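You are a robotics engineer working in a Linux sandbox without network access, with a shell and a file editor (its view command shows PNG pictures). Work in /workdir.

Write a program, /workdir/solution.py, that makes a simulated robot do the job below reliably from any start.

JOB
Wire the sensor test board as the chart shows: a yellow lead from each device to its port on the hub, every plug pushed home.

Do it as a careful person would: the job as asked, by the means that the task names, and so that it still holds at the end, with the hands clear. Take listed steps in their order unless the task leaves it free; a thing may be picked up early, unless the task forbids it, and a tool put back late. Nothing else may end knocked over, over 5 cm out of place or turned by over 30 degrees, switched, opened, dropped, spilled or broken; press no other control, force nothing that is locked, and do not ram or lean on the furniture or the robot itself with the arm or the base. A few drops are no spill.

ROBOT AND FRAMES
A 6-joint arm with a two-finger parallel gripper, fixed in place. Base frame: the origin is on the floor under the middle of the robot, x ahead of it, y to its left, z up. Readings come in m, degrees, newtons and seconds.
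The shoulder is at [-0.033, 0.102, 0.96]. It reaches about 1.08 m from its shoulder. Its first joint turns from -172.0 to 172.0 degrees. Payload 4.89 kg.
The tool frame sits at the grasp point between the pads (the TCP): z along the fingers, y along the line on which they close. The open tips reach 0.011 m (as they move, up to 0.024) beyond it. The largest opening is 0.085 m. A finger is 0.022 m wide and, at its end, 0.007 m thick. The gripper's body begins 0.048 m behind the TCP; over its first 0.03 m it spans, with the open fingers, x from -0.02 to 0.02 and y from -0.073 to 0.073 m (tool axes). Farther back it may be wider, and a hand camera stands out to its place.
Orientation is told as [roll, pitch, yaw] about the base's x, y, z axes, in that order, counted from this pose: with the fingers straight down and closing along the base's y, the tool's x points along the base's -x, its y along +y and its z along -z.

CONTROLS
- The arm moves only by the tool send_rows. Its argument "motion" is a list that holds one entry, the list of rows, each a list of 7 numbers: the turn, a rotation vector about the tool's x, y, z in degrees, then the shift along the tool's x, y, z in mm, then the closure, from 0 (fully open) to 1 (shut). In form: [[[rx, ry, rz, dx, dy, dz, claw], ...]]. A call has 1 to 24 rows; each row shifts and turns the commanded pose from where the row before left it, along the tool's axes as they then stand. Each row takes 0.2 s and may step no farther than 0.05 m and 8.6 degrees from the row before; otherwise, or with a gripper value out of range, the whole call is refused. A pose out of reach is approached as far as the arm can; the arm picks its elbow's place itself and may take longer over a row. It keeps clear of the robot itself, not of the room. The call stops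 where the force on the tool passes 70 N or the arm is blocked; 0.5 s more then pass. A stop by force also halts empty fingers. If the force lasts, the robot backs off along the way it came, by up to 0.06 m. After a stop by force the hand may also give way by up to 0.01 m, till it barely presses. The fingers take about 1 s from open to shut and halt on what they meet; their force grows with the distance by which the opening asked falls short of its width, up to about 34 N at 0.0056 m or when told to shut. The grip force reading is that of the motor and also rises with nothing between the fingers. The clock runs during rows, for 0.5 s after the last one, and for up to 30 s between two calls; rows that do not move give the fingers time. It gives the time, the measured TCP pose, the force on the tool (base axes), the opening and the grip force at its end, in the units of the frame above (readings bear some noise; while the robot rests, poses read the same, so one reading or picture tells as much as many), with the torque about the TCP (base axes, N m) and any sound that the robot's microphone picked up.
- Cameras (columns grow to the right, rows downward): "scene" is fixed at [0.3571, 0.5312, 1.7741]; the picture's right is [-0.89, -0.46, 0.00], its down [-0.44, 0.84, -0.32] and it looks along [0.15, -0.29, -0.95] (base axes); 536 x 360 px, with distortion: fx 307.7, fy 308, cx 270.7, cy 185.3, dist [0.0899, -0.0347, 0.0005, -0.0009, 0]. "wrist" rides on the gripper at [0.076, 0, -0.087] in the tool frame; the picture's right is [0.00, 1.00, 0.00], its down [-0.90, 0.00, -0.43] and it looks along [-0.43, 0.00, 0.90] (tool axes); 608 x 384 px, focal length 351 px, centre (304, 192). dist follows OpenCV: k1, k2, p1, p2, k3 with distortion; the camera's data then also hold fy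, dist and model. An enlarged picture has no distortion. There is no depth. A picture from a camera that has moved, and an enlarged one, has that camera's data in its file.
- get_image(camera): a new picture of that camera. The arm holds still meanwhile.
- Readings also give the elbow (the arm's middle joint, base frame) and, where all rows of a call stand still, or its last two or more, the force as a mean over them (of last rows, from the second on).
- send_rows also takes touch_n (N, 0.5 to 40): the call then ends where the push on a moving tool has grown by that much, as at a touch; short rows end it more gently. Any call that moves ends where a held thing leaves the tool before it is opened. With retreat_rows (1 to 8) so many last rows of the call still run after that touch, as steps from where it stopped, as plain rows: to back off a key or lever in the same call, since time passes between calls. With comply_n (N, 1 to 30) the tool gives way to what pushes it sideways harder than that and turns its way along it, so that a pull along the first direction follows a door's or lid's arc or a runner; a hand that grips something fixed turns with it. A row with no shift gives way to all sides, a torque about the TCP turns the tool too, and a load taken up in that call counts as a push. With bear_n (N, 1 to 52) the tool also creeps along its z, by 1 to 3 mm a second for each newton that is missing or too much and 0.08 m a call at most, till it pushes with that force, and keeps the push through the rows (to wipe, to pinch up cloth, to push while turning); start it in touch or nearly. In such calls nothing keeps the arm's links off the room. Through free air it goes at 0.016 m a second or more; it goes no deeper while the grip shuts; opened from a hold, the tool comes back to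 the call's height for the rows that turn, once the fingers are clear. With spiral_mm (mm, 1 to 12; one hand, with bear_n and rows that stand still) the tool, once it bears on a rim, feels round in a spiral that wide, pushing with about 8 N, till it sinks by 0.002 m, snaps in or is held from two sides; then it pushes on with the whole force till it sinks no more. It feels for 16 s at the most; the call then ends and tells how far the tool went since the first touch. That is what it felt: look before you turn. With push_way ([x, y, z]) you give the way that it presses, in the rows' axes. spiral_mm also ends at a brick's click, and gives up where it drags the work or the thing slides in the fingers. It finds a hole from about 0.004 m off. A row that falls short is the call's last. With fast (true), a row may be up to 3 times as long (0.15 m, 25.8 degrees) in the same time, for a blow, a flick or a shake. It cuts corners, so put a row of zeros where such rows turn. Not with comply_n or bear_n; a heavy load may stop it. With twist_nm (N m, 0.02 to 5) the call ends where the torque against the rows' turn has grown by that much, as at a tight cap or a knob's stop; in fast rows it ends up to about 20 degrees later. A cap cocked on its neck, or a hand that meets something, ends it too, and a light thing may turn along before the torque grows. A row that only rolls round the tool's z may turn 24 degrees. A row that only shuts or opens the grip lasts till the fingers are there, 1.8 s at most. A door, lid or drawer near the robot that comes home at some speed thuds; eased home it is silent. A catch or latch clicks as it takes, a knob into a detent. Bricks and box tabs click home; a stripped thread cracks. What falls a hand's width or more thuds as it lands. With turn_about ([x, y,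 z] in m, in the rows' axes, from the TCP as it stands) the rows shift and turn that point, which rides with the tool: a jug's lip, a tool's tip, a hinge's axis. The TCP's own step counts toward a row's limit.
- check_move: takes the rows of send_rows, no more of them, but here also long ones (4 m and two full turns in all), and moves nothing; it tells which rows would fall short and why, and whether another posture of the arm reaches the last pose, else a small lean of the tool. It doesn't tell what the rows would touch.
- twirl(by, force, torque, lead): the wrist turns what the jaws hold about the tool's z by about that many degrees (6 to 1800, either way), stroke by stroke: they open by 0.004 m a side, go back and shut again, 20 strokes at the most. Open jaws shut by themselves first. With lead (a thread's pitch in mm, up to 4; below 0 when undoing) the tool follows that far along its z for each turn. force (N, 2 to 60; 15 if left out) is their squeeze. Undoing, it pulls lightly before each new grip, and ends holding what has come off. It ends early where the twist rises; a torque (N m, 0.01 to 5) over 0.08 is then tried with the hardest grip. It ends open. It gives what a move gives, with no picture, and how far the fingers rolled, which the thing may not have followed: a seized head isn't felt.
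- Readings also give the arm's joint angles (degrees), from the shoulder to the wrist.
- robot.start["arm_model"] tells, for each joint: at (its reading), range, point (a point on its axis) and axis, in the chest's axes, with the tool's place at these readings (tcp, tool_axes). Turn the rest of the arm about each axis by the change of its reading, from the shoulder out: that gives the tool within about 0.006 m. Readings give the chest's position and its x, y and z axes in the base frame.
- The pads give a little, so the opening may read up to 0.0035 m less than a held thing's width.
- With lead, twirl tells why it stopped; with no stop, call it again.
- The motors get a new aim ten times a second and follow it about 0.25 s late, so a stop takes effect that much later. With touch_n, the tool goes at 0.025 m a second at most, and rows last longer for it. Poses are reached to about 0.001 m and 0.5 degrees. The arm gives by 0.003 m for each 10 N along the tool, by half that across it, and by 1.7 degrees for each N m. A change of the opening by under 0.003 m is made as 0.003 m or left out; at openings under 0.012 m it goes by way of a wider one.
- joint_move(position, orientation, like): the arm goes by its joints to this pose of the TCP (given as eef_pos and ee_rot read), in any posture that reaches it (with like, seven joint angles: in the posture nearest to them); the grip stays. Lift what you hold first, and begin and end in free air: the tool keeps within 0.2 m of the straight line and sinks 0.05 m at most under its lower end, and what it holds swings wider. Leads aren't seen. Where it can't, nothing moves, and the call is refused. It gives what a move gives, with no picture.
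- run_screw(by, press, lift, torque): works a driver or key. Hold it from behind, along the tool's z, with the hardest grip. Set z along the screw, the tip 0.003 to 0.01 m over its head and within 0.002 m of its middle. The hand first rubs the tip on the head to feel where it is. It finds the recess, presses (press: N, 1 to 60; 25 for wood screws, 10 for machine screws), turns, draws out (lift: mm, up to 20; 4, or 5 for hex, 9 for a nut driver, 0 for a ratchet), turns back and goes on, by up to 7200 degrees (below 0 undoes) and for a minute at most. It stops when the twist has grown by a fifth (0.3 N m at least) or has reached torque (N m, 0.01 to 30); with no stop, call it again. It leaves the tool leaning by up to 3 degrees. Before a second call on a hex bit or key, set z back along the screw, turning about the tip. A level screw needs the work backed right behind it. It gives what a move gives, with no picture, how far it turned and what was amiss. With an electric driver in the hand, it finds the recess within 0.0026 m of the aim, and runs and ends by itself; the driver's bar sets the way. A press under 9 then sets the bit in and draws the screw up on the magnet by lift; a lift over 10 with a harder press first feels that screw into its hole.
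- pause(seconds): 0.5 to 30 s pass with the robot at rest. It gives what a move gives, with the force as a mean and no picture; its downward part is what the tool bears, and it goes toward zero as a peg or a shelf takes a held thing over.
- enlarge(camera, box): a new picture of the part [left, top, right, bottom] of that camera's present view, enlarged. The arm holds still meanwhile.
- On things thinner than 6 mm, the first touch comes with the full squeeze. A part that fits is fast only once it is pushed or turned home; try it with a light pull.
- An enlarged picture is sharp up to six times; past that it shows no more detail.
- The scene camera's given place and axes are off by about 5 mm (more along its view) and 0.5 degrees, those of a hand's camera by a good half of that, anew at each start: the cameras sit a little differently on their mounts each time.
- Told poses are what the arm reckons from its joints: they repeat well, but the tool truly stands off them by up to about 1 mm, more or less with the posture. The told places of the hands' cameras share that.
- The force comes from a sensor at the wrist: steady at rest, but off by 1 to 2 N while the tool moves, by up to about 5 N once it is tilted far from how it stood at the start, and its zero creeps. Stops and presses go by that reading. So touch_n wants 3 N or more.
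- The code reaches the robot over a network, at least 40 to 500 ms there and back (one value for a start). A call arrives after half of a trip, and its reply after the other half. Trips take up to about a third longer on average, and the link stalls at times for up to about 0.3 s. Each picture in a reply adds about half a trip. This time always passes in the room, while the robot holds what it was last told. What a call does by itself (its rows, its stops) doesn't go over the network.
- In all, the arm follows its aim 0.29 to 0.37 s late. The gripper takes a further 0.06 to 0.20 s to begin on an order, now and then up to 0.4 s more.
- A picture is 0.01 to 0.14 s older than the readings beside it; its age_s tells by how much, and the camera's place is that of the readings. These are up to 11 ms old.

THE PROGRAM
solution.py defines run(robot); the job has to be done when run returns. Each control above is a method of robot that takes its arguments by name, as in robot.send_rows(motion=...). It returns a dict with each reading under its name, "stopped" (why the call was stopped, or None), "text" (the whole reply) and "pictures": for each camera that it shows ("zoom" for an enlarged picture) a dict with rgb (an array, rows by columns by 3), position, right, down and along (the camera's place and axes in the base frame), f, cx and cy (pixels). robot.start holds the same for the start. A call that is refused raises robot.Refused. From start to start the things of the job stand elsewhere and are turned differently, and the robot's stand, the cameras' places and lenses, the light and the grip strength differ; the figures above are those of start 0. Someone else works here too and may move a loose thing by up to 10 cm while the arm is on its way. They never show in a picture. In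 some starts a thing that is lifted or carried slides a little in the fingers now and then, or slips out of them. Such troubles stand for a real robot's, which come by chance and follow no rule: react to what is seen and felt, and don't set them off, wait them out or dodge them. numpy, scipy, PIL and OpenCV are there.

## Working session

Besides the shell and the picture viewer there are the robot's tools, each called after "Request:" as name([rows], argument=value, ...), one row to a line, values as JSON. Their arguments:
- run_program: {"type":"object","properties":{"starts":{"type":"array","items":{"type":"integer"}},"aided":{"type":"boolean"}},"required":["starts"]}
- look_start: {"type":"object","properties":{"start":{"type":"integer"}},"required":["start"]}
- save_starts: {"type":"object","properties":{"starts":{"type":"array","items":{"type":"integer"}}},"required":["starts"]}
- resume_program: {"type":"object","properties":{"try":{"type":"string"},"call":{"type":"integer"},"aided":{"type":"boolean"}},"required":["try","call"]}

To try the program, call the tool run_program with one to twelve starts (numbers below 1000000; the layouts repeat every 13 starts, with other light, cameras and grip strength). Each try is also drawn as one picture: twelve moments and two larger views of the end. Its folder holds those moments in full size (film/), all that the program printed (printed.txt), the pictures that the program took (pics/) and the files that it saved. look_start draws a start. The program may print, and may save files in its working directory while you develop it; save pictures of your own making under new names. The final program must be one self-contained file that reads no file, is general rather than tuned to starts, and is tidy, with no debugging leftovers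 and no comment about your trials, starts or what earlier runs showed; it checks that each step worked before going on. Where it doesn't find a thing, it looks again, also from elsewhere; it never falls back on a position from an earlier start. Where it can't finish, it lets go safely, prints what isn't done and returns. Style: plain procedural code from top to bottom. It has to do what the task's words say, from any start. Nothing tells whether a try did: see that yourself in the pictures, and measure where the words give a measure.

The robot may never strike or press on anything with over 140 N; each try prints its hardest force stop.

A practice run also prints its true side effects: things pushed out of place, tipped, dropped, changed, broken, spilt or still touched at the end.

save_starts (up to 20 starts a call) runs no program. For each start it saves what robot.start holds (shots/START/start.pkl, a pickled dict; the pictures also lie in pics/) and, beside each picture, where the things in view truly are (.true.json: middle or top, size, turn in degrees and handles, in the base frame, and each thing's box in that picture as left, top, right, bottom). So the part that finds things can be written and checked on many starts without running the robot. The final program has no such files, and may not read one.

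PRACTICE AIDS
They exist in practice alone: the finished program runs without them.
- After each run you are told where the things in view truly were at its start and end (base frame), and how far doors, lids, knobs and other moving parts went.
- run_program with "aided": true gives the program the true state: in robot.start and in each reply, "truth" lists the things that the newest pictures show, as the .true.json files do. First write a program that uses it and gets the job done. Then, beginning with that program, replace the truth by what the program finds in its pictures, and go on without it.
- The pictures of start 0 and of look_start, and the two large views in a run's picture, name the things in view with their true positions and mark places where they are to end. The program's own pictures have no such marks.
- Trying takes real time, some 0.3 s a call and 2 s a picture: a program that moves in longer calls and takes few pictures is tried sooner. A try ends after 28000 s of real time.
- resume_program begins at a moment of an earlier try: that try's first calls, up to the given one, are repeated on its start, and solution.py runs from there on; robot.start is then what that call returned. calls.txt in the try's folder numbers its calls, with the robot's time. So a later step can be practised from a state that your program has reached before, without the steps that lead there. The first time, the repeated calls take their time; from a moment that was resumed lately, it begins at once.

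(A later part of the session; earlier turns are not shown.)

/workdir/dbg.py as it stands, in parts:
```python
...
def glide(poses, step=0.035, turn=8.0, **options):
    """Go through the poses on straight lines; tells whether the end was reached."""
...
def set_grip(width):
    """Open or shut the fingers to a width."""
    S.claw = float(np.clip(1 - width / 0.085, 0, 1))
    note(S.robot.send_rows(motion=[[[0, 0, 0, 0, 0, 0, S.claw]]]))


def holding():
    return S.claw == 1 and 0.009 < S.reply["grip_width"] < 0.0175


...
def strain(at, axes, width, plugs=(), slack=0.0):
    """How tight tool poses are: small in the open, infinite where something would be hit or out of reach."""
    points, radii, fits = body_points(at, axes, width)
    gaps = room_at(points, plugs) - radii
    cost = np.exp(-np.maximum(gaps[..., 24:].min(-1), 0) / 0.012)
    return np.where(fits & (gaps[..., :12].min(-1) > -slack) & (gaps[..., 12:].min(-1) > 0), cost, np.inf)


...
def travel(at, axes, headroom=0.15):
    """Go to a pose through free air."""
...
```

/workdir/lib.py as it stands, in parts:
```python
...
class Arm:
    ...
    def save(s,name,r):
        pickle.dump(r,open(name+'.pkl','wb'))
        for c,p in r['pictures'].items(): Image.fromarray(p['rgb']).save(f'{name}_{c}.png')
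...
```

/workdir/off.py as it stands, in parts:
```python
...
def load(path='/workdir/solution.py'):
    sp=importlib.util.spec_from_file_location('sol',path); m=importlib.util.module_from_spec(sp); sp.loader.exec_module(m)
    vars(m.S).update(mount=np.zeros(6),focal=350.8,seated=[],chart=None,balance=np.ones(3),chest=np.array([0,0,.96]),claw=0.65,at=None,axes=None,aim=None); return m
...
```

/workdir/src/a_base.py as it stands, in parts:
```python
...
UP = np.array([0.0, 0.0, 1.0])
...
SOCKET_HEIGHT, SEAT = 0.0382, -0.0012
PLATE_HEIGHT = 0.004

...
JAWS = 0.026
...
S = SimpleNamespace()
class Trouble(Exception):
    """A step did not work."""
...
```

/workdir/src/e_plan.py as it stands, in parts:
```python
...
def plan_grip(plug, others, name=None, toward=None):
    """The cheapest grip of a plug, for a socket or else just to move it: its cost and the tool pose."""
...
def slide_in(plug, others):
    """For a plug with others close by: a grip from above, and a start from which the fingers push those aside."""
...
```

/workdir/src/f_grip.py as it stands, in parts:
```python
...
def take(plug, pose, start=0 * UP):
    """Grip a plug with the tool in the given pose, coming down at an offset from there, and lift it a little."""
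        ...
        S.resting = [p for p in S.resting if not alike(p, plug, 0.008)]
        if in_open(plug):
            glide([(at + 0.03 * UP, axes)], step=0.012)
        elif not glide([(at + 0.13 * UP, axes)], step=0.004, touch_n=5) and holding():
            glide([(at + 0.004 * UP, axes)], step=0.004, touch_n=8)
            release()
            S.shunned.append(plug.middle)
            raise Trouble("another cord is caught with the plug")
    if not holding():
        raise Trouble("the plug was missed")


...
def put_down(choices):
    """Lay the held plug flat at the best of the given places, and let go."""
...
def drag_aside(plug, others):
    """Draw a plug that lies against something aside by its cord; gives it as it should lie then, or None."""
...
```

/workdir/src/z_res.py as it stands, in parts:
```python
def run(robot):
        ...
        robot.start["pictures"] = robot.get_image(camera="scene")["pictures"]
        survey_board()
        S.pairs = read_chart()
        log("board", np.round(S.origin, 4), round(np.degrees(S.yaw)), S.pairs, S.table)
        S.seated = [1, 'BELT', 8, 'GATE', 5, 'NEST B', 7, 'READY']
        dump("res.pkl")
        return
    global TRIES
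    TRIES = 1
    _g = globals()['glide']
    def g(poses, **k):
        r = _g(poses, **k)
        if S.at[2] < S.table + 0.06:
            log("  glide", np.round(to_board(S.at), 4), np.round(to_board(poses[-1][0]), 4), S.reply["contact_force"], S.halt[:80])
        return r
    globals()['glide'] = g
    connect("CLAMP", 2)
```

View /workdir/v/end_9001.png

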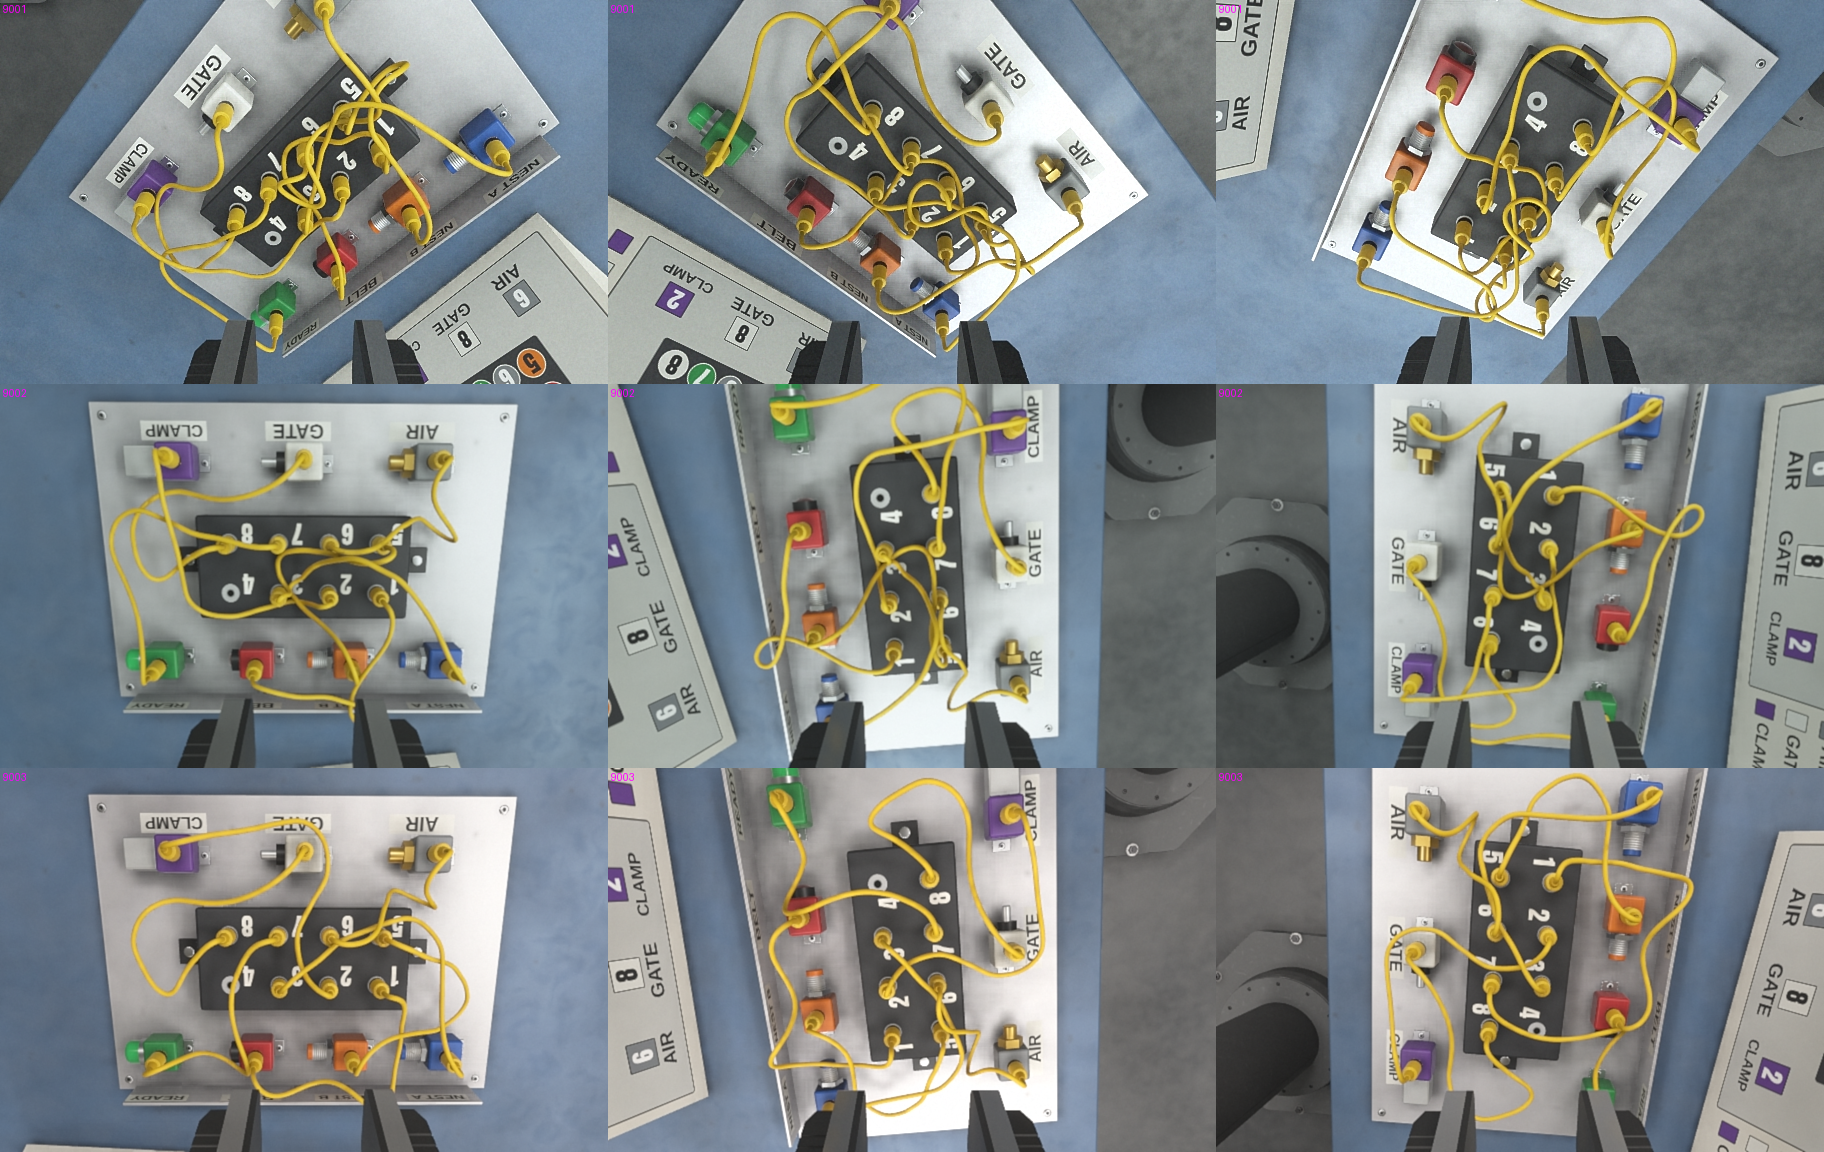

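```bash
cd /workdir && for s in 8040 8018; do echo == $s; grep -n "pop\|check \|TROUBLE\|=====\|hooked" runs/046_start$s/log.txt | cut -c1-170; done; sed -n 186,200p src/e_plan.py; sed -n 334,414p src/f_grip.py
```

```text
== 8040
4:[35] ===== BELT
9:[55] recheck (0.94, array([-0.2, -0. ,  0. ]))
10:[57] recheck (0.94, array([0.1, 0.1, 0. ]))
22:[125] recheck (0.82, array([ 0.2, -0. ,  0. ]))
23:[126] recheck (0.84, array([0.1, 0.1, 0. ]))
31:[158] ===== GATE
36:[177] recheck (0.92, array([-0.2,  0.1,  0. ]))
37:[178] recheck (0.92, array([-0.2,  0.1,  0. ]))
49:[241] recheck (0.92, array([-0.1, -0.2,  0. ]))
50:[243] recheck (0.93, array([0., 0., 0.]))
58:[277] ===== NEST B
63:[293] recheck (0.94, array([-0.3,  0.1,  0. ]))
64:[294] recheck (0.92, array([ 0.2, -0.1,  0. ]))
76:[355] recheck (0.88, array([-0.2, -0. ,  0. ]))
77:[357] recheck (0.88, array([ 0.2, -0.1,  0. ]))
85:[390] ===== READY
90:[411] recheck (0.89, array([ 0.1, -0.2,  0. ]))
91:[412] recheck (0.88, array([0. , 0.3, 0. ]))
100:[451] HEARD pop
101:[451] pulled pop 
112:[499] recheck (0.93, array([-0.3, -0. ,  0. ]))
113:[501] recheck (0.93, array([ 0. , -0.2,  0. ]))
121:[530] ===== CLAMP
126:[550] recheck (0.91, array([ 0.1, -0.2,  0. ]))
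127:[551] recheck (0.89, array([-0.3,  0.1,  0. ]))
153:[638] HEARD pop
175:[699] HEARD pop
185:[730] HEARD pop
186:[730] pulled pop 
197:[779] recheck (0.94, array([-0.1, -0. , -0. ]))
198:[781] recheck (0.93, array([ 0. , -0.1, -0. ]))
211:[817] HEARD pop
311:[1158] check [1, 'BELT', 8, 'GATE', 5, 'NEST B', 7, 'READY', 2, 'CLAMP'] [[9, 9, 9, 9, 9, 9, 9, 9, 9, 9], [9, 8, 9, 9, 9, 8, 9, 9, 9, 9], [8, 9, 9, 9, 8, 9, 9, 0, 9, 
312:[1169] check [1, 'BELT', 8, 'GATE', 5, 'NEST B', 7, 'READY', 2, 'CLAMP'] [[9, 9, 9, 9, 9, 9, 9, 9, 9, 9], [9, 9, 9, 9, 9, 9, 9, 9, 9, -9223372036854775808], [9, 9, 9,
313:[1169] ===== NEST A
318:[1185] recheck (0.93, array([-0.1,  0.1,  0. ]))
319:[1187] recheck (0.92, array([ 0. , -0.2,  0. ]))
328:[1223] HEARD pop
329:[1223] pulled pop 
353:[1308] recheck (0.93, array([ 0.1, -0.3,  0.1]))
354:[1310] recheck (0.92, array([-0.1, -0.1, -0. ]))
362:[1338] ===== AIR
367:[1357] recheck (0.9, array([-0.4,  0.1,  0. ]))
368:[1359] recheck (0.91, array([ 0.1, -0.2,  0. ]))
373:[1391] recheck (0.94, array([-0.1,  0. ,  0. ]))
374:[1393] recheck (0.93, array([ 0.1, -0. ,  0. ]))
383:[1429] HEARD pop
384:[1429] pulled pop 
395:[1473] recheck (0.94, array([ 0.2, -0.1,  0. ]))
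396:[1475] recheck (0.93, array([-0.1,  0.1,  0. ]))
401:[1506] recheck (0.87, array([-0.1,  0.2,  0. ]))
402:[1508] recheck (0.89, array([-0. , -0.1,  0. ]))
410:[1553] check [1, 'BELT', 8, 'GATE', 5, 'NEST B', 7, 'READY', 2, 'CLAMP', 3, 'NEST A', 6, 'AIR'] [[9, 8, 9, 9, 9, 8, 9, 9, 9, 9, 9, 9, 9, 9], [9, 9, 9, 9, 9, 8, 9, 9, 
== 8018
4:[35] ===== BELT
9:[57] recheck (0.95, array([-0.4,  0.3,  0. ]))
10:[59] recheck (0.95, array([0.2, 0.1, 0. ]))
22:[126] recheck (0.9, array([-0.1, -0.2,  0. ]))
23:[127] recheck (0.89, array([ 0.1, -0.1,  0. ]))
31:[157] ===== GATE
36:[177] recheck (0.92, array([-0.2, -0. ,  0. ]))
37:[179] recheck (0.91, array([0.3, 0.2, 0. ]))
49:[246] recheck (0.95, array([0.3, 0. , 0. ]))
50:[248] recheck (0.95, array([-0.4, -0.1,  0. ]))
58:[280] ===== NEST B
63:[297] recheck (0.89, array([-0. ,  0.3,  0. ]))
64:[298] recheck (0.91, array([-0.3, -0.1,  0. ]))
69:[328] recheck (0.95, array([0.3, 0.1, 0. ]))
70:[330] recheck (0.94, array([-0.3,  0.1,  0. ]))
82:[389] recheck (0.88, array([-0.3,  0.1,  0. ]))
83:[391] recheck (0.87, array([-0.2, -0.3,  0. ]))
92:[418] ===== READY
97:[432] recheck (0.89, array([-0.2, -0.1,  0. ]))
98:[433] recheck (0.89, array([0.1, 0.1, 0. ]))
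107:[468] HEARD pop
108:[468] pulled pop 
120:[497] HEARD pop
147:[573] HEARD pop
200:[757] recheck (0.95, array([ 0.1, -0.3, -0. ]))
201:[759] recheck (0.94, array([-0.2,  0.4,  0. ]))
209:[802] check [1, 'BELT', 8, 'GATE', 5, 'NEST B', 7, 'READY'] [[9, 9, 9, 8, 9, 8, 9, 9], [9, 9, 9, 9, 9, 6, 9, 9], [8, 9, 9, 9, 9, 8, 9, 7]]
210:[813] check [1, 'BELT', 8, 'GATE', 5, 'NEST B', 7, 'READY'] [[9, 9, 9, 9, 9, 9, 9, 9], [9, 9, 9, 9, 9, 8, 9, 9], [9, 8, 9, 9, 9, 8, 9, -9223372036854775808]]
211:[813] ===== CLAMP
216:[830] recheck (0.91, array([ 0.1, -0.1,  0. ]))
217:[832] recheck (0.91, array([-0.3, -0. ,  0. ]))
226:[870] HEARD pop
227:[870] pulled pop 
238:[915] recheck (0.94, array([-0.3,  0.4,  0.2]))
239:[917] recheck (0.93, array([ 0.1, -0.2, -0.1]))
247:[945] ===== NEST A
252:[963] recheck (0.96, array([-0.3,  0.7,  0. ]))
253:[965] recheck (0.94, array([-0.1, -0.3,  0. ]))
262:[999] HEARD pop
263:[999] pulled pop 
287:[1068] HEARD pop
299:[1123] recheck (0.94, array([ 0. , -0.4,  0.1]))
300:[1125] recheck (0.95, array([-0.1,  0. , -0. ]))
308:[1170] check [1, 'BELT', 8, 'GATE', 5, 'NEST B', 7, 'READY', 2, 'CLAMP', 3, 'NEST A'] [[9, 9, 9, 9, 9, 8, 9, 9, 9, 9, 9, 9], [9, 9, 9, 9, 9, 8, 9, 9, 9, 9, 9, 3], [8,
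309:[1180] check [1, 'BELT', 8, 'GATE', 5, 'NEST B', 7, 'READY', 2, 'CLAMP', 3, 'NEST A'] [[9, 9, 9, 9, 9, 9, 9, 9, 9, 9, 9, 9], [9, 9, 9, 9, 9, 7, 9, 9, 9, -922337203685
310:[1180] ===== AIR
315:[1195] recheck (0.91, array([-0.5, -0.1,  0. ]))
316:[1197] recheck (0.91, array([0. , 0.2, 0. ]))
325:[1236] HEARD pop
326:[1236] pulled pop 
338:[1280] recheck (0.91, array([-0.4, -0. ,  0. ]))
339:[1282] recheck (0.91, array([ 0.2, -0. ,  0. ]))
347:[1325] check [1, 'BELT', 8, 'GATE', 5, 'NEST B', 7, 'READY', 2, 'CLAMP', 3, 'NEST A', 6, 'AIR'] [[9, 9, 9, 9, 9, 8, 9, 9, 9, 9, 9, 9, 9, 9], [9, 9, 9, 9, 9, 7, 9, 9, 


def slide_in(plug, others):
    """For a plug with others close by: a grip from above, and a start from which the fingers push those aside."""
    at, axes, cost = grips(plug, 90, [])
    for ahead in (0.045, 0.06, -0.05, -0.07):
        start = ahead * unit(plug.way * [1, 1, 0])
        total = cost + strain(at + start, axes, JAWS, others, 0.001) + strain(at + start / 2, axes, JAWS, slack=0.001)
        if np.isfinite(total.min()):
            return (at[total.argmin()], axes[total.argmin()]), start
    return None, None




def drag_aside(plug, others):
    """Draw a plug that lies against something aside by its cord; gives it as it should lie then, or None."""
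    side = 0.035 * unit(np.cross(UP, plug.way))
    shift = max((side, -side), key=lambda s: room_at(plug.middle + np.outer([0.4, 1], s) + 0.015 * UP, others).min())
    for back, depth, turn in product(np.arange(0.048, 0.09, 0.008), (0.01, 0.005), (0, 180)):
        cord = plug.face - back * plug.way
        floor = lying(cord, plug.way).face[2] - RADIUS
        at = np.array([*cord[:2], max(cord[2] - depth, floor + 0.0005) + FINGER_TIP])
        axes = attitude(heading_yaw(plug.way) + turn, 0)
        if all(np.isfinite(strain(place, axes, JAWS, others, 0.001)) for place in (at, at + shift + 0.005 * UP)):
            log("NOTE drag", back, depth, turn, np.round(shift, 3))
            travel(at + 0.04 * UP, axes, headroom=0.14)
            glide([(at, axes)], step=0.004, touch_n=6)
            set_grip(0)
            log("NOTE cord", S.reply["grip_width"])
            glide([(S.at + 0.008 * UP, axes), (S.at + shift + 0.008 * UP, axes)], step=0.004, touch_n=6)
            release()
            withdraw()
            S.stray = plug.middle + shift
            return SimpleNamespace(middle=plug.middle + shift, way=plug.way, views=0)
    return None


def beside_board(side):
    """Places for a loose lead's plug next to the board."""
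    return [lying(on_board(x, side * y), spin(S.yaw) @ direction(np.radians(heading * side), 0))
            for x, y, heading in product((-0.07, -0.02, 0.03, 0.08), (0.22, 0.26), (-40, -65, -90))]


def round_socket(name, side):
    """Places on one side of the board for the free plug of a lead that is in this socket."""
    ways = direction(np.radians(np.arange(0, 360, 12)), 0)
    places = [lying(socket_at(name) + 0.215 * way + TAIL * spin(turn) @ way, spin(turn) @ way)
              for way in ways for turn in (0, 0.45, -0.45, 0.9, -0.9)]
    return [p for p in places if abs(to_board(p.face)[0]) < 0.12 and side * to_board(p.face)[1] > 0.16]


def fresh(plug):
    """Whether the plug has given trouble less than twice where it lies."""
    return sum(np.linalg.norm(plug.middle - place) < 0.012 for place in S.shunned) < 2


def confirm(plugs, within=0.02):
    """The first of the plugs that a close look bears out and the others round it, or None."""
    for plug in filter(fresh, plugs):
        seen = inspect(plug.middle, heading_yaw(plug.way), 0.2)
        sure = [p for p in seen
                if p.score > 0.72 or plug.views > 1 and p.score + plug.score > 1.3 and alike(p, plug, 0.003)]
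        nearest = min(sure, key=lambda p: np.linalg.norm(p.middle - plug.middle), default=None)
        if nearest and np.linalg.norm(nearest.middle - plug.middle) < within:
            return nearest, [p for p in seen if p is not nearest and p.score > 0.65]
        if not sure and plug.views > 1 and plug.score > 0.78:
            return plug, []
        S.shunned += [plug.middle] * 2
    return None


def pick_up(plug, others, name, toward, places):
    """Grip a plug so that it can go into the socket; one that lies badly is first moved to one of the places."""
    for _ in range(4):
        pose = plan_grip(plug, others, name, toward)[1]
        if pose:
            return take(plug, pose)
        pose, start = plan_grip(plug, others)[1], 0 * UP
        if pose is None:
            pose, start = slide_in(plug, others)
        if pose:
            take(plug, pose, start)
        moved = put_down(places) if pose else drag_aside(plug, others)
        if moved is None:
            break
        found = confirm([moved], 0.08)
        if not found or rested(found[0]):
            raise Trouble("the plug is not where it was put")
        plug, others = found
    S.shunned += [plug.middle] * 2
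    raise Trouble("the plug cannot be gripped where it lies")
```

```bash
cd /workdir && sed -n 128,312p runs/046_start8040/log.txt | cut -c1-130
```

```text
[554] closed 0.0141 33.6 [-0.4, -0.5, -4.2]
[569] insert CLAMP 0.2 [-60. -35.  -0.]
[570] hold [0. 0. 2.] [-0.97  0.69  0.63]
[572] hole 0.17 [-2.2 -2.2  0. ]
[576] touch 1 [0.5 1.4 5.2] 
[578] stroke 22 1.9 
[578] pushed [1.1 1.6 3.3] NOSNAP
[582] NOTE caught [-5.3  8.5]
[588] regrip 0.007 [0.3, 0.2, -0.8]
[591] stroke 28 0.5 
[591] SHOULDER  0.058
[596] regrip 0.0141 [1.8, 0.6, -0.1]
[598] insert CLAMP 0.19 [-10.   0.   0.]
[602] hold [-0.4 -1.   2. ] [-0.93  0.58  0.11]
[604] hole 0.38 [-2.2  0.8  0. ]
[608] STOPPED stopped in row 9: the force on the tool changed by as much as was aske [0.2, 0.5, -0.8]
[612] NOTE swept 0.012 -1.0
[616] touch 1 [1.1 0.4 3.5] 
[619] stroke 22 2.6 
[619] pushed [1.2 0.5 0.9] NOSNAP
[622] NOTE caught [-8.7  7.8]
[628] regrip 0.0067 [-0.1, -0.5, -1.3]
[631] NOTE short 28 2.3 snap
[631] SHOULDER snap 0.0565
[636] regrip 0.0141 [3.0, 2.4, -0.9]
[638] HEARD pop
[638] insert CLAMP 0.46 [-110.    0.    0.]
[643] hold [-0.8  1.  -2. ] [-0.91  0.98  0.13]
[645] hole 0.45 [-2.  -0.6  0. ]
[648] STOPPED stopped in row 6: the force on the tool changed by as much as was aske [0.5, -0.1, -0.5]
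[653] NOTE swept 0.012 4.2
[655] NOTE probe 1 [ 0.6  1.2 11.8] 
[659] NOTE probe 2 [0.9 1.6 8.1] 
[662] NOTE probe 3 [-1.3 -2.5 12.8] 
[664] NOTE probe 4 [ 3.5 -1.  13.1] 
[668] NOTE probe 5 [-2.4  0.9 13. ] 
[671] NOTE probe 6 [ 1.1  4.2 12.9] 
[674] NOTE probe 7 [-1.6 -4.8 12.6] 
[674] NOTE length 2.4
[678] NOTE deepest [0.7 1.8 8.3]
[680] stroke 22 1.3 
[680] pushed [0.7 1.5 7. ] NOSNAP
[683] NOTE caught [-7.4  5.8]
[689] regrip 0.0081 [0.0, 0.2, -1.3]
[692] NOTE short 28 1.5 snap
[692] SHOULDER snap 0.056
[697] regrip 0.0141 [3.7, -0.8, -1.0]
[699] HEARD pop
[699] insert CLAMP 0.69 [40.  0.  0.]
[706] hold [-0.3 -1.   2. ] [-0.62  0.46  0.06]
[708] hole 0.69 [-0.2  0.2  0. ]
[712] STOPPED stopped in row 9: the force on the tool changed by as much as was aske [0.2, 0.4, -0.5]
[716] NOTE swept 0.012 -1.4
[720] touch 1 [1.1 0.9 3.3] 
[723] stroke 22 5.1 snap
[723] pushed [ 1.2  1.2 -1.8] snap
[728] regrip 0.0141 [0.2, -0.1, -1.3]
[730] HEARD pop
[730] pulled pop 
[730] insert 2 0.36 [-100.    0.    0.]
[735] hold [-0.1 -2.  -1.4] [-0.64  0.87  0.13]
[737] hole 0.96 [0. 0. 0.]
[741] touch 1 [0.6 1.1 5.2] 
[744] stroke 22 5.5 snap
[744] pushed [ 0.5  0.6 -0.3] snap
[759] side -1.0 [(-7, -23, 0.85)]
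[768] found [(-7, -23, -3, -117, 26, 0.89)]
[776] found [(-7, -23, -3, -117, 27, 0.96)]
[776] grip slant 25 [74. 37. 11.] [-0.065 -0.229 -0.032] [-0.41 -0.79 -0.46]
[779] recheck (0.94, array([-0.1, -0. , -0. ]))
[781] recheck (0.93, array([ 0. , -0.1, -0. ]))
[784] closed 0.0141 33.9 [-0.1, 0.5, 0.5]
[785] insert CLAMP 0.06 [ 60. -25.   0.]
[789] hold [0.6 0.  0. ] [-0.98  0.57  0.66]
[791] hole 0.4 [-2.2  0.6  0. ]
[794] touch 1 [0.2 0.5 5.7] 
[797] stroke 22 2.5 
[797] pushed [0.6 0.2 3.2] NOSNAP
[800] NOTE caught [-7.6  6. ]
[807] regrip 0.007 [0.2, -0.1, -0.8]
[810] NOTE short 28 1.4 snap
[810] SHOULDER snap 0.0572
[815] regrip 0.0141 [1.1, -0.7, -0.3]
[817] HEARD pop
[817] insert CLAMP 0.16 [10.  0.  0.]
[820] hold [-0.8 -3.   6. ] [-0.77  0.48  0.11]
[822] hole 0.28 [-2.2 -2.2  0. ]
[826] STOPPED stopped in row 9: the force on the tool changed by as much as was aske [0.1, -0.6, -0.4]
[831] NOTE swept 0.012 -0.6
[834] NOTE probe 1 [ 0.8  1.4 11. ] 
[837] NOTE probe 2 [-3.6 -0.9  8.5] 
[840] NOTE probe 3 [2.1 1.  7.2] 
[843] stroke 22 5.5 
[843] pushed [2.6 1.  1.7] NOSNAP
[847] NOTE caught [-6.1  9.7]
[852] regrip 0.007 [-0.2, 0.7, -1.3]
[854] stroke 28 0.2 
[854] SHOULDER  0.0584
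[860] regrip 0.0141 [0.0, 1.1, -0.7]
[862] insert CLAMP 0.39 [110.   0.   0.]
[866] hold [-0.5 -3.   4. ] [-1.01  0.63  0.1 ]
[868] hole -0.0 [-2.2 -2.2  0. ]
[872] STOPPED stopped in row 9: the force on the tool changed by as much as was aske [0.3, 0.0, -0.2]
[877] NOTE swept 0.012 0.6
[880] touch 1 [0.9 0.2 5.5] 
[883] stroke 22 2.4 
[883] pushed [1.3 0.4 3.1] NOSNAP
[886] NOTE caught [-4.8  8.3]
[892] regrip 0.0078 [-0.1, -0.9, -1.6]
[894] stroke 28 2.2 
[894] SHOULDER  0.0562
[900] regrip 0.0141 [6.4, 2.0, -0.6]
[902] insert CLAMP 0.73 [-40.   0.   0.]
[908] hold [-0.2 -1.   2. ] [-1.02  0.8   0.15]
[910] hole 0.48 [1.8 0.8 0. ]
[914] STOPPED stopped in row 9: the force on the tool changed by as much as was aske [0.5, 0.3, -0.8]
[919] NOTE swept 0.012 0.2
[923] touch 1 [0.3 1.  4.4] 
[925] stroke 22 0.2 
[925] pushed [0.4 1.1 4.2] NOSNAP
[928] NOTE caught [-8.4  6.3]
[934] regrip 0.0081 [-0.2, 0.1, -1.5]
[936] stroke 28 1.7 
[936] SHOULDER  0.0554
[941] regrip 0.0141 [3.2, 3.4, -0.5]
[943] insert CLAMP 1.02 [160.   0.   0.]
[951] hold [-0.7 -2.   0. ] [-0.73  0.86  0.05]
[953] hole 0.24 [-0.2  0.   0. ]
[958] STOPPED stopped in row 9: the force on the tool changed by as much as was aske [0.1, 0.2, -0.4]
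[962] NOTE swept 0.012 -0.5
[966] touch 1 [0.4 0.6 3.5] 
[968] stroke 22 2.2 
[968] pushed [0.6 0.6 1.3] NOSNAP
[972] NOTE caught [-7.8  6.5]
[978] regrip 0.007 [-0.2, 0.4, -1.6]
[980] stroke 28 -0.2 
[980] SHOULDER  0.0586
[986] regrip 0.0141 [1.3, 3.9, -1.0]
[987] insert CLAMP 1.25 [60.  0.  0.]
[992] hold [0. 1. 2.] [-1.2   0.55  0.03]
[994] hole 0.13 [-2.2 -2.2  0. ]
[1003] NOTE swept 0.012 -1.3
[1006] touch 1 [0.7 1.2 4.2] 
[1009] stroke 22 3.1 
[1009] pushed [1.  0.9 1.1] NOSNAP
[1012] NOTE caught [-5.6  8.6]
[1018] regrip 0.007 [0.7, -0.1, -1.0]
[1020] stroke 28 1.1 
[1020] SHOULDER  0.0576
[1026] regrip 0.0141 [2.8, -1.2, -0.3]
[1028] insert CLAMP 1.36 [10.  0.  0.]
[1031] hold [-0.3 -3.   2. ] [-0.64  0.42  0.1 ]
[1033] hole 0.19 [2.2 2.2 0. ]
[1037] STOPPED stopped in row 9: the force on the tool changed by as much as was aske [0.1, 0.5, -0.5]
[1041] NOTE swept 0.012 -0.2
[1045] touch 1 [0.3 0.8 4.5] 
[1047] stroke 22 2.5 
[1047] pushed [1.1 0.9 2. ] NOSNAP
[1051] NOTE caught [-6.2  9.6]
[1056] regrip 0.007 [0.5, 0.0, -1.7]
[1059] stroke 28 1.0 
[1059] SHOULDER  0.0576
[1064] regrip 0.0141 [-0.5, 1.4, -0.6]
[1066] insert CLAMP 1.59 [110.   0.   0.]
[1071] hold [-1. -3.  4.] [-1.    0.62  0.05]
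[1073] hole 0.08 [-2.2 -2.2  0. ]
[1077] STOPPED stopped in row 9: the force on the tool changed by as much as was aske [0.2, 0.3, -0.6]
[1081] NOTE swept 0.012 0.5
[1085] touch 1 [0.9 0.2 4.9] 
[1087] stroke 22 1.7 
[1087] pushed [0.9 0.5 3.2] NOSNAP
[1091] NOTE caught [-7.5  7.1]
[1096] regrip 0.0078 [0.0, -0.2, -2.1]
[1099] stroke 28 2.0 
[1099] SHOULDER  0.0568
[1105] regrip 0.0141 [5.4, 2.3, -1.0]
[1106] insert CLAMP 1.66 [-90.   0.   0.]
[1115] hold [ 0.5 -1.   0. ] [-0.95  0.97  0.12]
[1117] hole 0.72 [0.2 0.  0. ]
[1125] NOTE swept 0.012 -1.2
[1129] touch 1 [0.8 0.6 3.1] 
[1132] stroke 22 4.5 snap
[1132] pushed [ 0.5  0.3 -1.4] snap
[1158] check [1, 'BELT', 8, 'GATE', 5, 'NEST B', 7, 'READY', 2, 'CLAMP'] [[9, 9, 9, 9, 9, 9, 9, 9, 9, 9], [9, 8, 9, 9, 9, 8, 9, 9,
[1169] check [1, 'BELT', 8, 'GATE', 5, 'NEST B', 7, 'READY', 2, 'CLAMP'] [[9, 9, 9, 9, 9, 9, 9, 9, 9, 9], [9, 9, 9, 9, 9, 9, 9, 9,
```

```bash
cd /workdir && sed -n 108,208p runs/046_start8018/log.txt | cut -c1-130
```

```text
[468] pulled pop 
[468] insert 7 0.34 [-80.   0.   0.]
[471] hold [-0.8 -1.  -1.4] [-0.64  0.63  0.14]
[473] hole 0.84 [-0.6 -0.6  0. ]
[477] touch 1 [-0.  -0.6  4.9] 
[479] stroke 22 1.9 
[479] pushed [-0.5 -0.5  3. ] NOSNAP
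[483] NOTE caught [-5.4  7.5]
[488] regrip 0.0076 [-0.5, -0.1, 0.0]
[490] NOTE short 28 2.4 snap
[490] SHOULDER snap 0.0557
[495] regrip 0.014 [-0.2, 0.6, 0.5]
[497] HEARD pop
[497] insert 7 0.66 [-130.    0.    0.]
[500] hold [-0.1 -2.   0. ] [-0.92  0.85  0.08]
[502] hole 0.43 [-1.2 -0.4  0. ]
[506] STOPPED stopped in row 9: the force on the tool changed by as much as was aske [0.0, 0.5, 0.7]
[510] NOTE swept 0.012 1.2
[514] touch 1 [-0.9 -0.8  6.6] 
[516] stroke 22 3.2 
[516] pushed [-1.  -0.7  3.4] NOSNAP
[519] NOTE caught [-7.1  5.2]
[524] regrip 0.0073 [0.0, -0.1, -0.3]
[527] stroke 28 1.1 
[527] SHOULDER  0.0573
[532] regrip 0.014 [1.0, -0.9, 1.1]
[534] insert 7 1.0 [-30.   0.   0.]
[538] hold [-0.3 -2.   4. ] [-0.62  0.59  0.15]
[540] hole 0.87 [ 0.  -0.2  0. ]
[544] STOPPED stopped in row 9: the force on the tool changed by as much as was aske [0.6, 0.7, 0.8]
[549] NOTE swept 0.012 -0.2
[552] touch 1 [ 0.1 -0.6  4.1] 
[555] stroke 22 0.8 
[555] pushed [ 0.3 -0.8  3.3] NOSNAP
[558] NOTE caught [-7.2  7.4]
[564] regrip 0.0081 [0.3, 0.4, 0.0]
[566] NOTE short 28 0.5 snap
[566] SHOULDER snap 0.056
[572] regrip 0.014 [-1.3, -2.4, 1.1]
[573] HEARD pop
[573] insert 7 1.54 [-80.   0.   0.]
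[576] hold [-0.1 -5.   2. ] [-0.68  0.71  0.15]
[578] hole 0.67 [-1.  -0.6  0. ]
[587] NOTE swept 0.012 -2.5
[591] touch 1 [-0.9  0.3  5.2] 
[593] stroke 22 0.0 
[593] pushed [-0.9  0.3  5.2] NOSNAP
[594] insert 7 1.75 [-130.   -2.    0.]
[598] hold [0.1 0.  0. ] [-0.93  0.9   0.09]
[600] hole 0.33 [0.6 1.8 0. ]
[608] NOTE swept 0.012 -2.6
[612] touch 1 [-0.3 -0.7  5. ] 
[614] stroke 22 0.0 
[614] pushed [-0.3 -0.7  5. ] NOSNAP
[616] insert 7 1.85 [170.  -2.   0.]
[627] hold [ 0.2  0.  -2. ] [-0.58  0.67  0.  ]
[629] hole 0.41 [-0.6  1.8  0. ]
[637] NOTE swept 0.012 -2.0
[641] touch 1 [-0.5 -0.7  4.8] 
[643] stroke 22 0.0 
[643] pushed [-0.5 -0.7  4.8] NOSNAP
[646] NOTE caught [-0.1  0.6]
[646] NOTE length -4.4
[648] insert 7 2.03 [40.  0.  0.]
[653] hold [-0.4  3.   0. ] [-0.56  0.4  -0.  ]
[655] hole 0.76 [0.2 0.  0. ]
[659] STOPPED stopped in row 9: the force on the tool changed by as much as was aske [0.1, 0.3, 0.9]
[663] NOTE swept 0.012 0.4
[667] touch 1 [-0.5 -0.5  4.5] 
[669] stroke 22 1.6 
[669] pushed [-0.2 -0.6  2.9] NOSNAP
[673] NOTE caught [-7.6  6.8]
[678] regrip 0.0073 [0.0, 0.3, 0.1]
[680] stroke 28 1.0 
[680] SHOULDER  0.0573
[685] regrip 0.014 [2.2, -2.1, 0.8]
[687] insert 7 2.07 [120.   0.   0.]
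[691] hold [-0.2  2.  -8. ] [-0.71  0.55  0.01]
[693] hole 0.43 [0.  0.2 0. ]
[697] STOPPED stopped in row 9: the force on the tool changed by as much as was aske [0.2, 0.3, 1.1]
[701] NOTE swept 0.012 0.8
[705] touch 1 [-0.5 -0.5  4.9] 
[707] stroke 22 0.7 
[707] pushed [-0.6 -0.6  4.2] NOSNAP
[710] NOTE caught [-7.4  8.2]
[716] regrip 0.0081 [0.2, 0.1, 0.3]
[718] stroke 28 1.8 snap
[718] SHOULDER snap 0.0552
[736] side -1.0 [(16, -25, 0.89), (12, -25, 0.89), (2, -22, 0.89)]
[746] found [(12, -25, -3, 95, 0, 0.89), (16, -25, -3, 96, 0, 0.88), (2, -22, -3, -83, 0, 0.86)]
[754] found [(2, -22, -3, -83, 7, 0.97)]
[754] grip slant 45 [97. 38.  0.] [ 0.022 -0.221 -0.032] [ 0.12 -0.99 -0.11]
[757] recheck (0.95, array([ 0.1, -0.3, -0. ]))
[759] recheck (0.94, array([-0.2,  0.4,  0. ]))
[761] closed 0.0135 30.5 [0.8, 0.5, -0.3]
[763] insert READY 0.3 [130. -45.   0.]
[767] hold [0.3 0.  2. ] [-0.9  0.5  0.6]
[769] hole 0.66 [-0.8  1.   0. ]
[772] touch 1 [-0.6 -0.3  5.5] 
[775] stroke 22 5.2 snap
[775] pushed [-0.5 -0.2  0.3] snap
```

```bash
cd /workdir && cp -r src src_v7 && python3 - <<'E'
import re
def sub(p,a,b):
    s=open(p).read(); assert s.count(a)==1,(p,a,s.count(a)); open(p,'w').write(s.replace(a,b))
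sub('src/a_base.py','PLATE_HEIGHT = 0.004','PLATE_HEIGHT = 0.006')
sub('src/f_grip.py','''    if not holding():
        raise Trouble("the plug was missed")''','''    if not holding():
        S.shunned.append(plug.middle)
        raise Trouble("the plug was missed")''')
sub('src/f_grip.py','''        if pose is None:
            pose, start = slide_in(plug, others)''','''        if pose is None and S.attempt % 2:
            pose, start = slide_in(plug, others)''')
sub('src/f_grip.py','''    for back, depth, turn in product(np.arange(0.048, 0.09, 0.008), (0.01, 0.005), (0, 180)):''',
'''    width = 0.013 if any(np.linalg.norm(p.middle - plug.middle) < 0.03 for p in others) else JAWS
    for back, depth, turn in product(np.arange(0.048, 0.09, 0.008), (0.01, 0.005), (0, 180)):''')
sub('src/f_grip.py','strain(place, axes, JAWS, others, 0.001)) for place in (at, at + shift','strain(place, axes, width, others, 0.001)) for place in (at, at + shift')
sub('src/f_grip.py','''            travel(at + 0.04 * UP, axes, headroom=0.14)
            glide([(at, axes)], step=0.004, touch_n=6)''','''            travel(at + 0.04 * UP, axes, headroom=0.14)
            set_grip(width)
            glide([(at, axes)], step=0.004, touch_n=6)''')
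E
sed -i 's/    TRIES = 1/    TRIES = 3/' src/z_res.py; python3 build.py z_res.py; grep -h "NOTE drag" -A3 runs/0*/log.txt | cut -c1-140 | head -40; grep -l "grip slant 90\|grip slant -90" runs/0*/log.txt | wc -l
```

```text
[969] NOTE drag 0.07200000000000001 0.005 0 [-0.035 -0.003  0.   ]
[978] NOTE cord 0.0032
[990] found [(2, 16, -3, 117, 26, 0.94)]
[990] grip slant 35 [-68.  29.  -5.] [ 0.024  0.158 -0.027] [-0.41  0.8  -0.44]
--
[2876] NOTE drag 0.048 0.01 0 [ 0.034  0.01  -0.   ]
[2890] NOTE cord 0.0
[2904] found [(-1, -4, 1, 106, 4, 0.92), (5, -5, -2, -105, 36, 0.86)]
[2904] NOTE drag 0.048 0.01 0 [ 0.034  0.01  -0.   ]
[2918] NOTE cord 0.0032
[2931] found [(3, -3, 1, 93, 7, 0.96), (5, -4, -2, -95, 39, 0.84)]
[2931] grip slant 25 [-78.  58.   9.] [ 0.029 -0.031  0.006] [-0.06  0.99 -0.12]
--
[1026] NOTE drag 0.056 0.01 0 [-0.035 -0.003  0.   ]
[1035] STOPPED stopped in row 11: the force on the tool changed by as much as was ask [0.3, 0.4, 1.1]
[1037] NOTE cord 0.0068
[1050] found [(4, 14, -2, -62, 19, 0.82), (5, 15, -2, -67, -15, 0.75)]
--
[1156] NOTE drag 0.08 0.005 0 [ 0.034  0.01  -0.   ]
[1167] NOTE cord 0.0029
[1169] STOPPED stopped in row 3: the force on the tool changed by as much as was aske [0.0, 0.1, 0.2]
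[1178] found []
--
[1255] NOTE drag 0.08 0.005 0 [ 0.033  0.011 -0.   ]
[1266] NOTE cord 0.0029
[1269] STOPPED stopped in row 10: the force on the tool changed by as much as was ask [-1.1, -0.2, -0.6]
[1274] TROUBLE the plug is not where it was put
--
[1310] NOTE drag 0.08 0.01 0 [ 0.033  0.011 -0.   ]
[1321] NOTE cord 0.0029
[1324] STOPPED stopped in row 9: the force on the tool changed by as much as was aske [-0.6, -0.1, -0.5]
[1329] TROUBLE the plug is not where it was put
--
[1373] NOTE drag 0.08 0.01 0 [ 0.033  0.011 -0.   ]
[1385] NOTE cord 0.0029
[1387] STOPPED stopped in row 9: the force on the tool changed by as much as was aske [-0.8, 0.1, -0.2]
[1392] TROUBLE the plug is not where it was put
--
[1805] NOTE drag 0.048 0.005 0 [-0.028  0.022  0.   ]
[1815] NOTE cord 0.0024
53
```

Request:
resume_program(try="047_start9005", call=313)

```text
start 9005: the program ran to its end; ended at 916 s after 87 calls; force stops 0; side effects: none; picture: runs/051_start9005/film.png
truly, at the start (base frame, m): yellow lead middle [0.456, 0.632, 0.743]; yellow plug middle [0.475, 0.532, 0.747], turned 29.0 degrees; yellow plug middle [0.512, 0.547, 0.747], turned -167.0 degrees; yellow lead middle [0.619, 0.64, 0.744]; yellow plug middle [0.565, 0.553, 0.747], turned 23.0 degrees; yellow plug middle [0.603, 0.54, 0.747], turned -113.0 degrees; yellow lead middle [0.656, 0.612, 0.744]; yellow plug middle [0.646, 0.51, 0.747], turned -175.0 degrees; yellow plug middle [0.686, 0.515, 0.747], turned -175.0 degrees; yellow lead middle [0.734, 0.661, 0.743]; yellow plug middle [0.738, 0.559, 0.747], turned 20.0 degrees; yellow plug middle [0.777, 0.568, 0.747], turned -175.0 degrees; yellow lead middle [0.481, -0.106, 0.743]; yellow plug middle [0.434, -0.016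, 0.747], turned 25.0 degrees; yellow plug middle [0.472, -0.004, 0.747], turned 72.0 degrees; yellow lead middle [0.538, -0.083, 0.743]
truly, at the end (base frame, m): yellow lead middle [0.643, 0.273, 0.822]; yellow plug middle [0.645, 0.215, 0.792], turned -113.0 degrees; yellow plug middle [0.577, 0.326, 0.792], turned -81.0 degrees; yellow lead middle [0.673, 0.566, 0.746]; yellow plug middle [0.567, 0.549, 0.747], turned 109.0 degrees; yellow plug middle [0.605, 0.489, 0.747], turned 124.0 degrees; yellow lead middle [0.612, 0.303, 0.816]; yellow plug middle [0.646, 0.305, 0.793], turned 2.0 degrees; yellow plug middle [0.533, 0.326, 0.792], turned -106.0 degrees; yellow lead middle [0.734, 0.661, 0.743]; yellow plug middle [0.738, 0.559, 0.747], turned 24.0 degrees; yellow plug middle [0.777, 0.568, 0.747], turned -175.0 degrees; yellow lead middle [0.606, 0.185, 0.815]; yellow plug middle [0.645, 0.125, 0.792], turned -175.0 degrees; yellow plug middle [0.533, 0.238, 0.792], turned -87.0 degrees; yellow lead middle [0.487, 0.236, 0.846]
```

```bash
cd /workdir && cut -c1-170 runs/051_start9005/log.txt
```

```text
[722] ===== CLAMP
[726] side -1.0 [(-5, -23, 0.79), (-3, -23, 0.78)]
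[726] landing [-0.004 -0.227 -0.031]
[736] NOTE drag 0.048 0.01 0 [-0.032 -0.014  0.   ]
[750]   glide [-0.0285 -0.271  -0.0131] [-0.0291 -0.2718 -0.0142] [0.1, -0.3, 1.3] 
[751] NOTE cord 0.0023
[755]   glide [-0.0607 -0.2841 -0.0058] [-0.0608 -0.2846 -0.0062] [0.9, 0.1, -0.3] 
[756]   glide [-0.0602 -0.2828 -0.0047] [-0.0607 -0.2841 -0.0053] [0.6, 0.4, 0.0] 
[774] grip slant 35 [-64.  55.   0.] [-0.081 -0.239 -0.031] [-0.44  0.9  -0.  ]
[779]   glide [-0.0617 -0.2756  0.018 ] [-0.0627 -0.2763  0.0185] [-1.4, -0.8, 2.5] 
[779] recheck (0.85, array([-0.1, -0.3,  0. ]))
[781]   glide [-0.0665 -0.2684 -0.0031] [-0.0663 -0.2695 -0.0031] [-1.2, -0.4, 3.0] 
[781] recheck (0.85, array([0.1, 0.6, 0. ]))
[784]   glide [-0.0673 -0.2649 -0.0139] [-0.068  -0.2652 -0.0144] [-1.7, -0.4, 3.0] 
[786] closed 0.0141 39.6 [-1.6, -0.3, 3.1]
[787]   glide [-0.0673 -0.2648  0.0159] [-0.068  -0.2652  0.0156] [-1.9, -0.2, 2.2] 
[802] insert CLAMP 0.17 [-30. -35.   0.]
[804] hold [0.3 0.  0. ] [-0.95  0.7   0.58]
[806] hole 0.77 [ 0.6 -0.8  0. ]
[812] touch 1 [-0.3  0.8  6.3] 
[814] stroke 22 5.0 snap
[814] pushed [-0.5  0.7  1.3] snap
[822] regrip 0.0141 [0.1, 0.1, -0.3]
[824] HEARD pop
[824] pulled pop 
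[824] insert 2 0.37 [-100.    0.    0.]
[828] hold [0.2 0.  0. ] [-0.73  0.86  0.1 ]
[831] hole 0.96 [-0.2  0.   0. ]
[837] touch 1 [-0.  0.  4.] 
[839] stroke 22 5.2 snap
[839] pushed [ 0.3  0.  -1.2] snap
[855] side -1.0 [(0, -21, 0.81)]
[875] grip slant 30 [96. 33.  0.] [-0.001 -0.212 -0.032] [ 0.09 -0.88 -0.46]
[881] recheck (0.93, array([0.2, 0.7, 0.3]))
[883]   glide [-0.0031 -0.1893  0.0067] [-0.0029 -0.1898  0.007 ] [1.6, 0.1, -0.4] 
[883] recheck (0.93, array([-0.5, -0.3, -0.1]))
[886]   glide [-0.0028 -0.192  -0.0044] [-0.0031 -0.1926 -0.0048] [1.4, 0.3, -0.7] 
[888] closed 0.0141 39.6 [1.6, 0.2, -0.3]
[889] insert CLAMP 0.09 [ 70. -30.  -0.]
[893] hold [ 0.9 -0.6  0. ] [-0.93  0.7   0.81]
[896] hole 0.69 [0.2 1.2 0. ]
[901] touch 1 [0.4 0.6 5.6] 
[903] stroke 22 4.7 snap
[903] pushed [0.4 0.8 0.9] snap
```

```bash
cd /workdir && python3 - <<'E'
def sub(p,a,b):
    s=open(p).read(); assert s.count(a)==1,(p,a,s.count(a)); open(p,'w').write(s.replace(a,b))
sub('src/f_grip.py','''    for _ in range(4):
        pose = plan_grip(plug, others, name, toward)[1]
        if pose:
            return take(plug, pose)
        pose, start = plan_grip(plug, others)[1], 0 * UP
        if pose is None and S.attempt % 2:
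            pose, start = slide_in(plug, others)
        if pose:
            take(plug, pose, start)
        moved = put_down(places) if pose else drag_aside(plug, others)
        if moved is None:
''','''    for count in range(S.attempt, S.attempt + 4):
        pose = plan_grip(plug, others, name, toward)[1]
        if pose:
            return take(plug, pose)
        pose, start = plan_grip(plug, others)[1], 0 * UP
        moved = drag_aside(plug, others) if pose is None and count % 2 == 0 else None
        if pose is None and moved is None:
            pose, start = slide_in(plug, others)
        if pose:
            take(plug, pose, start)
            moved = put_down(places)
        moved = moved or drag_aside(plug, others)
        if moved is None:
''')
E
python3 - <<'E'
import pickle,glob
from PIL import Image, ImageDraw
import numpy as np
fs=[f for f in sorted(glob.glob('/workdir/runs/046_start8040/k*_hole.pkl')) if 560<int(f.split('/k')[-1][:4])<1130]
d=pickle.load(open(fs[0],'rb')); print(type(d), [type(x) for x in d] if isinstance(d,(tuple,list)) else d.keys() if isinstance(d,dict) else dir(d))
print(fs)
E
```

```text
<class 'types.SimpleNamespace'> ['__class__', '__delattr__', '__dict__', '__dir__', '__doc__', '__eq__', '__format__', '__ge__', '__getattribute__', '__getstate__', '__gt__', '__hash__', '__init__', '__init_subclass__', '__le__', '__lt__', '__ne__', '__new__', '__reduce__', '__reduce_ex__', '__replace__', '__repr__', '__setattr__', '__sizeof__', '__str__', '__subclasshook__', 'at', 'axes', 'black', 'centre', 'f', 'rgb', 'told_at', 'told_axes', 'tool_at', 'tool_axes', 'yellow']
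['/workdir/runs/046_start8040/k0572_hole.pkl', '/workdir/runs/046_start8040/k0604_hole.pkl', '/workdir/runs/046_start8040/k0645_hole.pkl', '/workdir/runs/046_start8040/k0708_hole.pkl', '/workdir/runs/046_start8040/k0737_hole.pkl', '/workdir/runs/046_start8040/k0791_hole.pkl', '/workdir/runs/046_start8040/k0822_hole.pkl', '/workdir/runs/046_start8040/k0868_hole.pkl', '/workdir/runs/046_start8040/k0910_hole.pkl', '/workdir/runs/046_start8040/k0953_hole.pkl', '/workdir/runs/046_start8040/k0994_hole.pkl', '/workdir/runs/046_start8040/k1033_hole.pkl', '/workdir/runs/046_start8040/k1073_hole.pkl', '/workdir/runs/046_start8040/k1117_hole.pkl']
```

```bash
cd /workdir && cat > holes.py <<'E'
import pickle,glob,sys
from PIL import Image, ImageDraw
import numpy as np
run,a,b=sys.argv[1],int(sys.argv[2]),int(sys.argv[3])
fs=[f for f in sorted(glob.glob(f'/workdir/runs/{run}/k*_hole.pkl')) if a<int(f.split('/k')[-1][:4])<b]
W=Image.new('RGB',(456*4,288*((len(fs)+3)//4)))
for k,f in enumerate(fs):
    d=pickle.load(open(f,'rb')); i=Image.fromarray(d.rgb.astype(np.uint8)).resize((456,288)); ImageDraw.Draw(i).text((3,3),f.split('/')[-1],fill=(255,0,255)); W.paste(i,(456*(k%4),288*(k//4)))
W.save('v/m.png')
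E
python3 holes.py 046_start8040 560 1130
```

```text
(no output)
```

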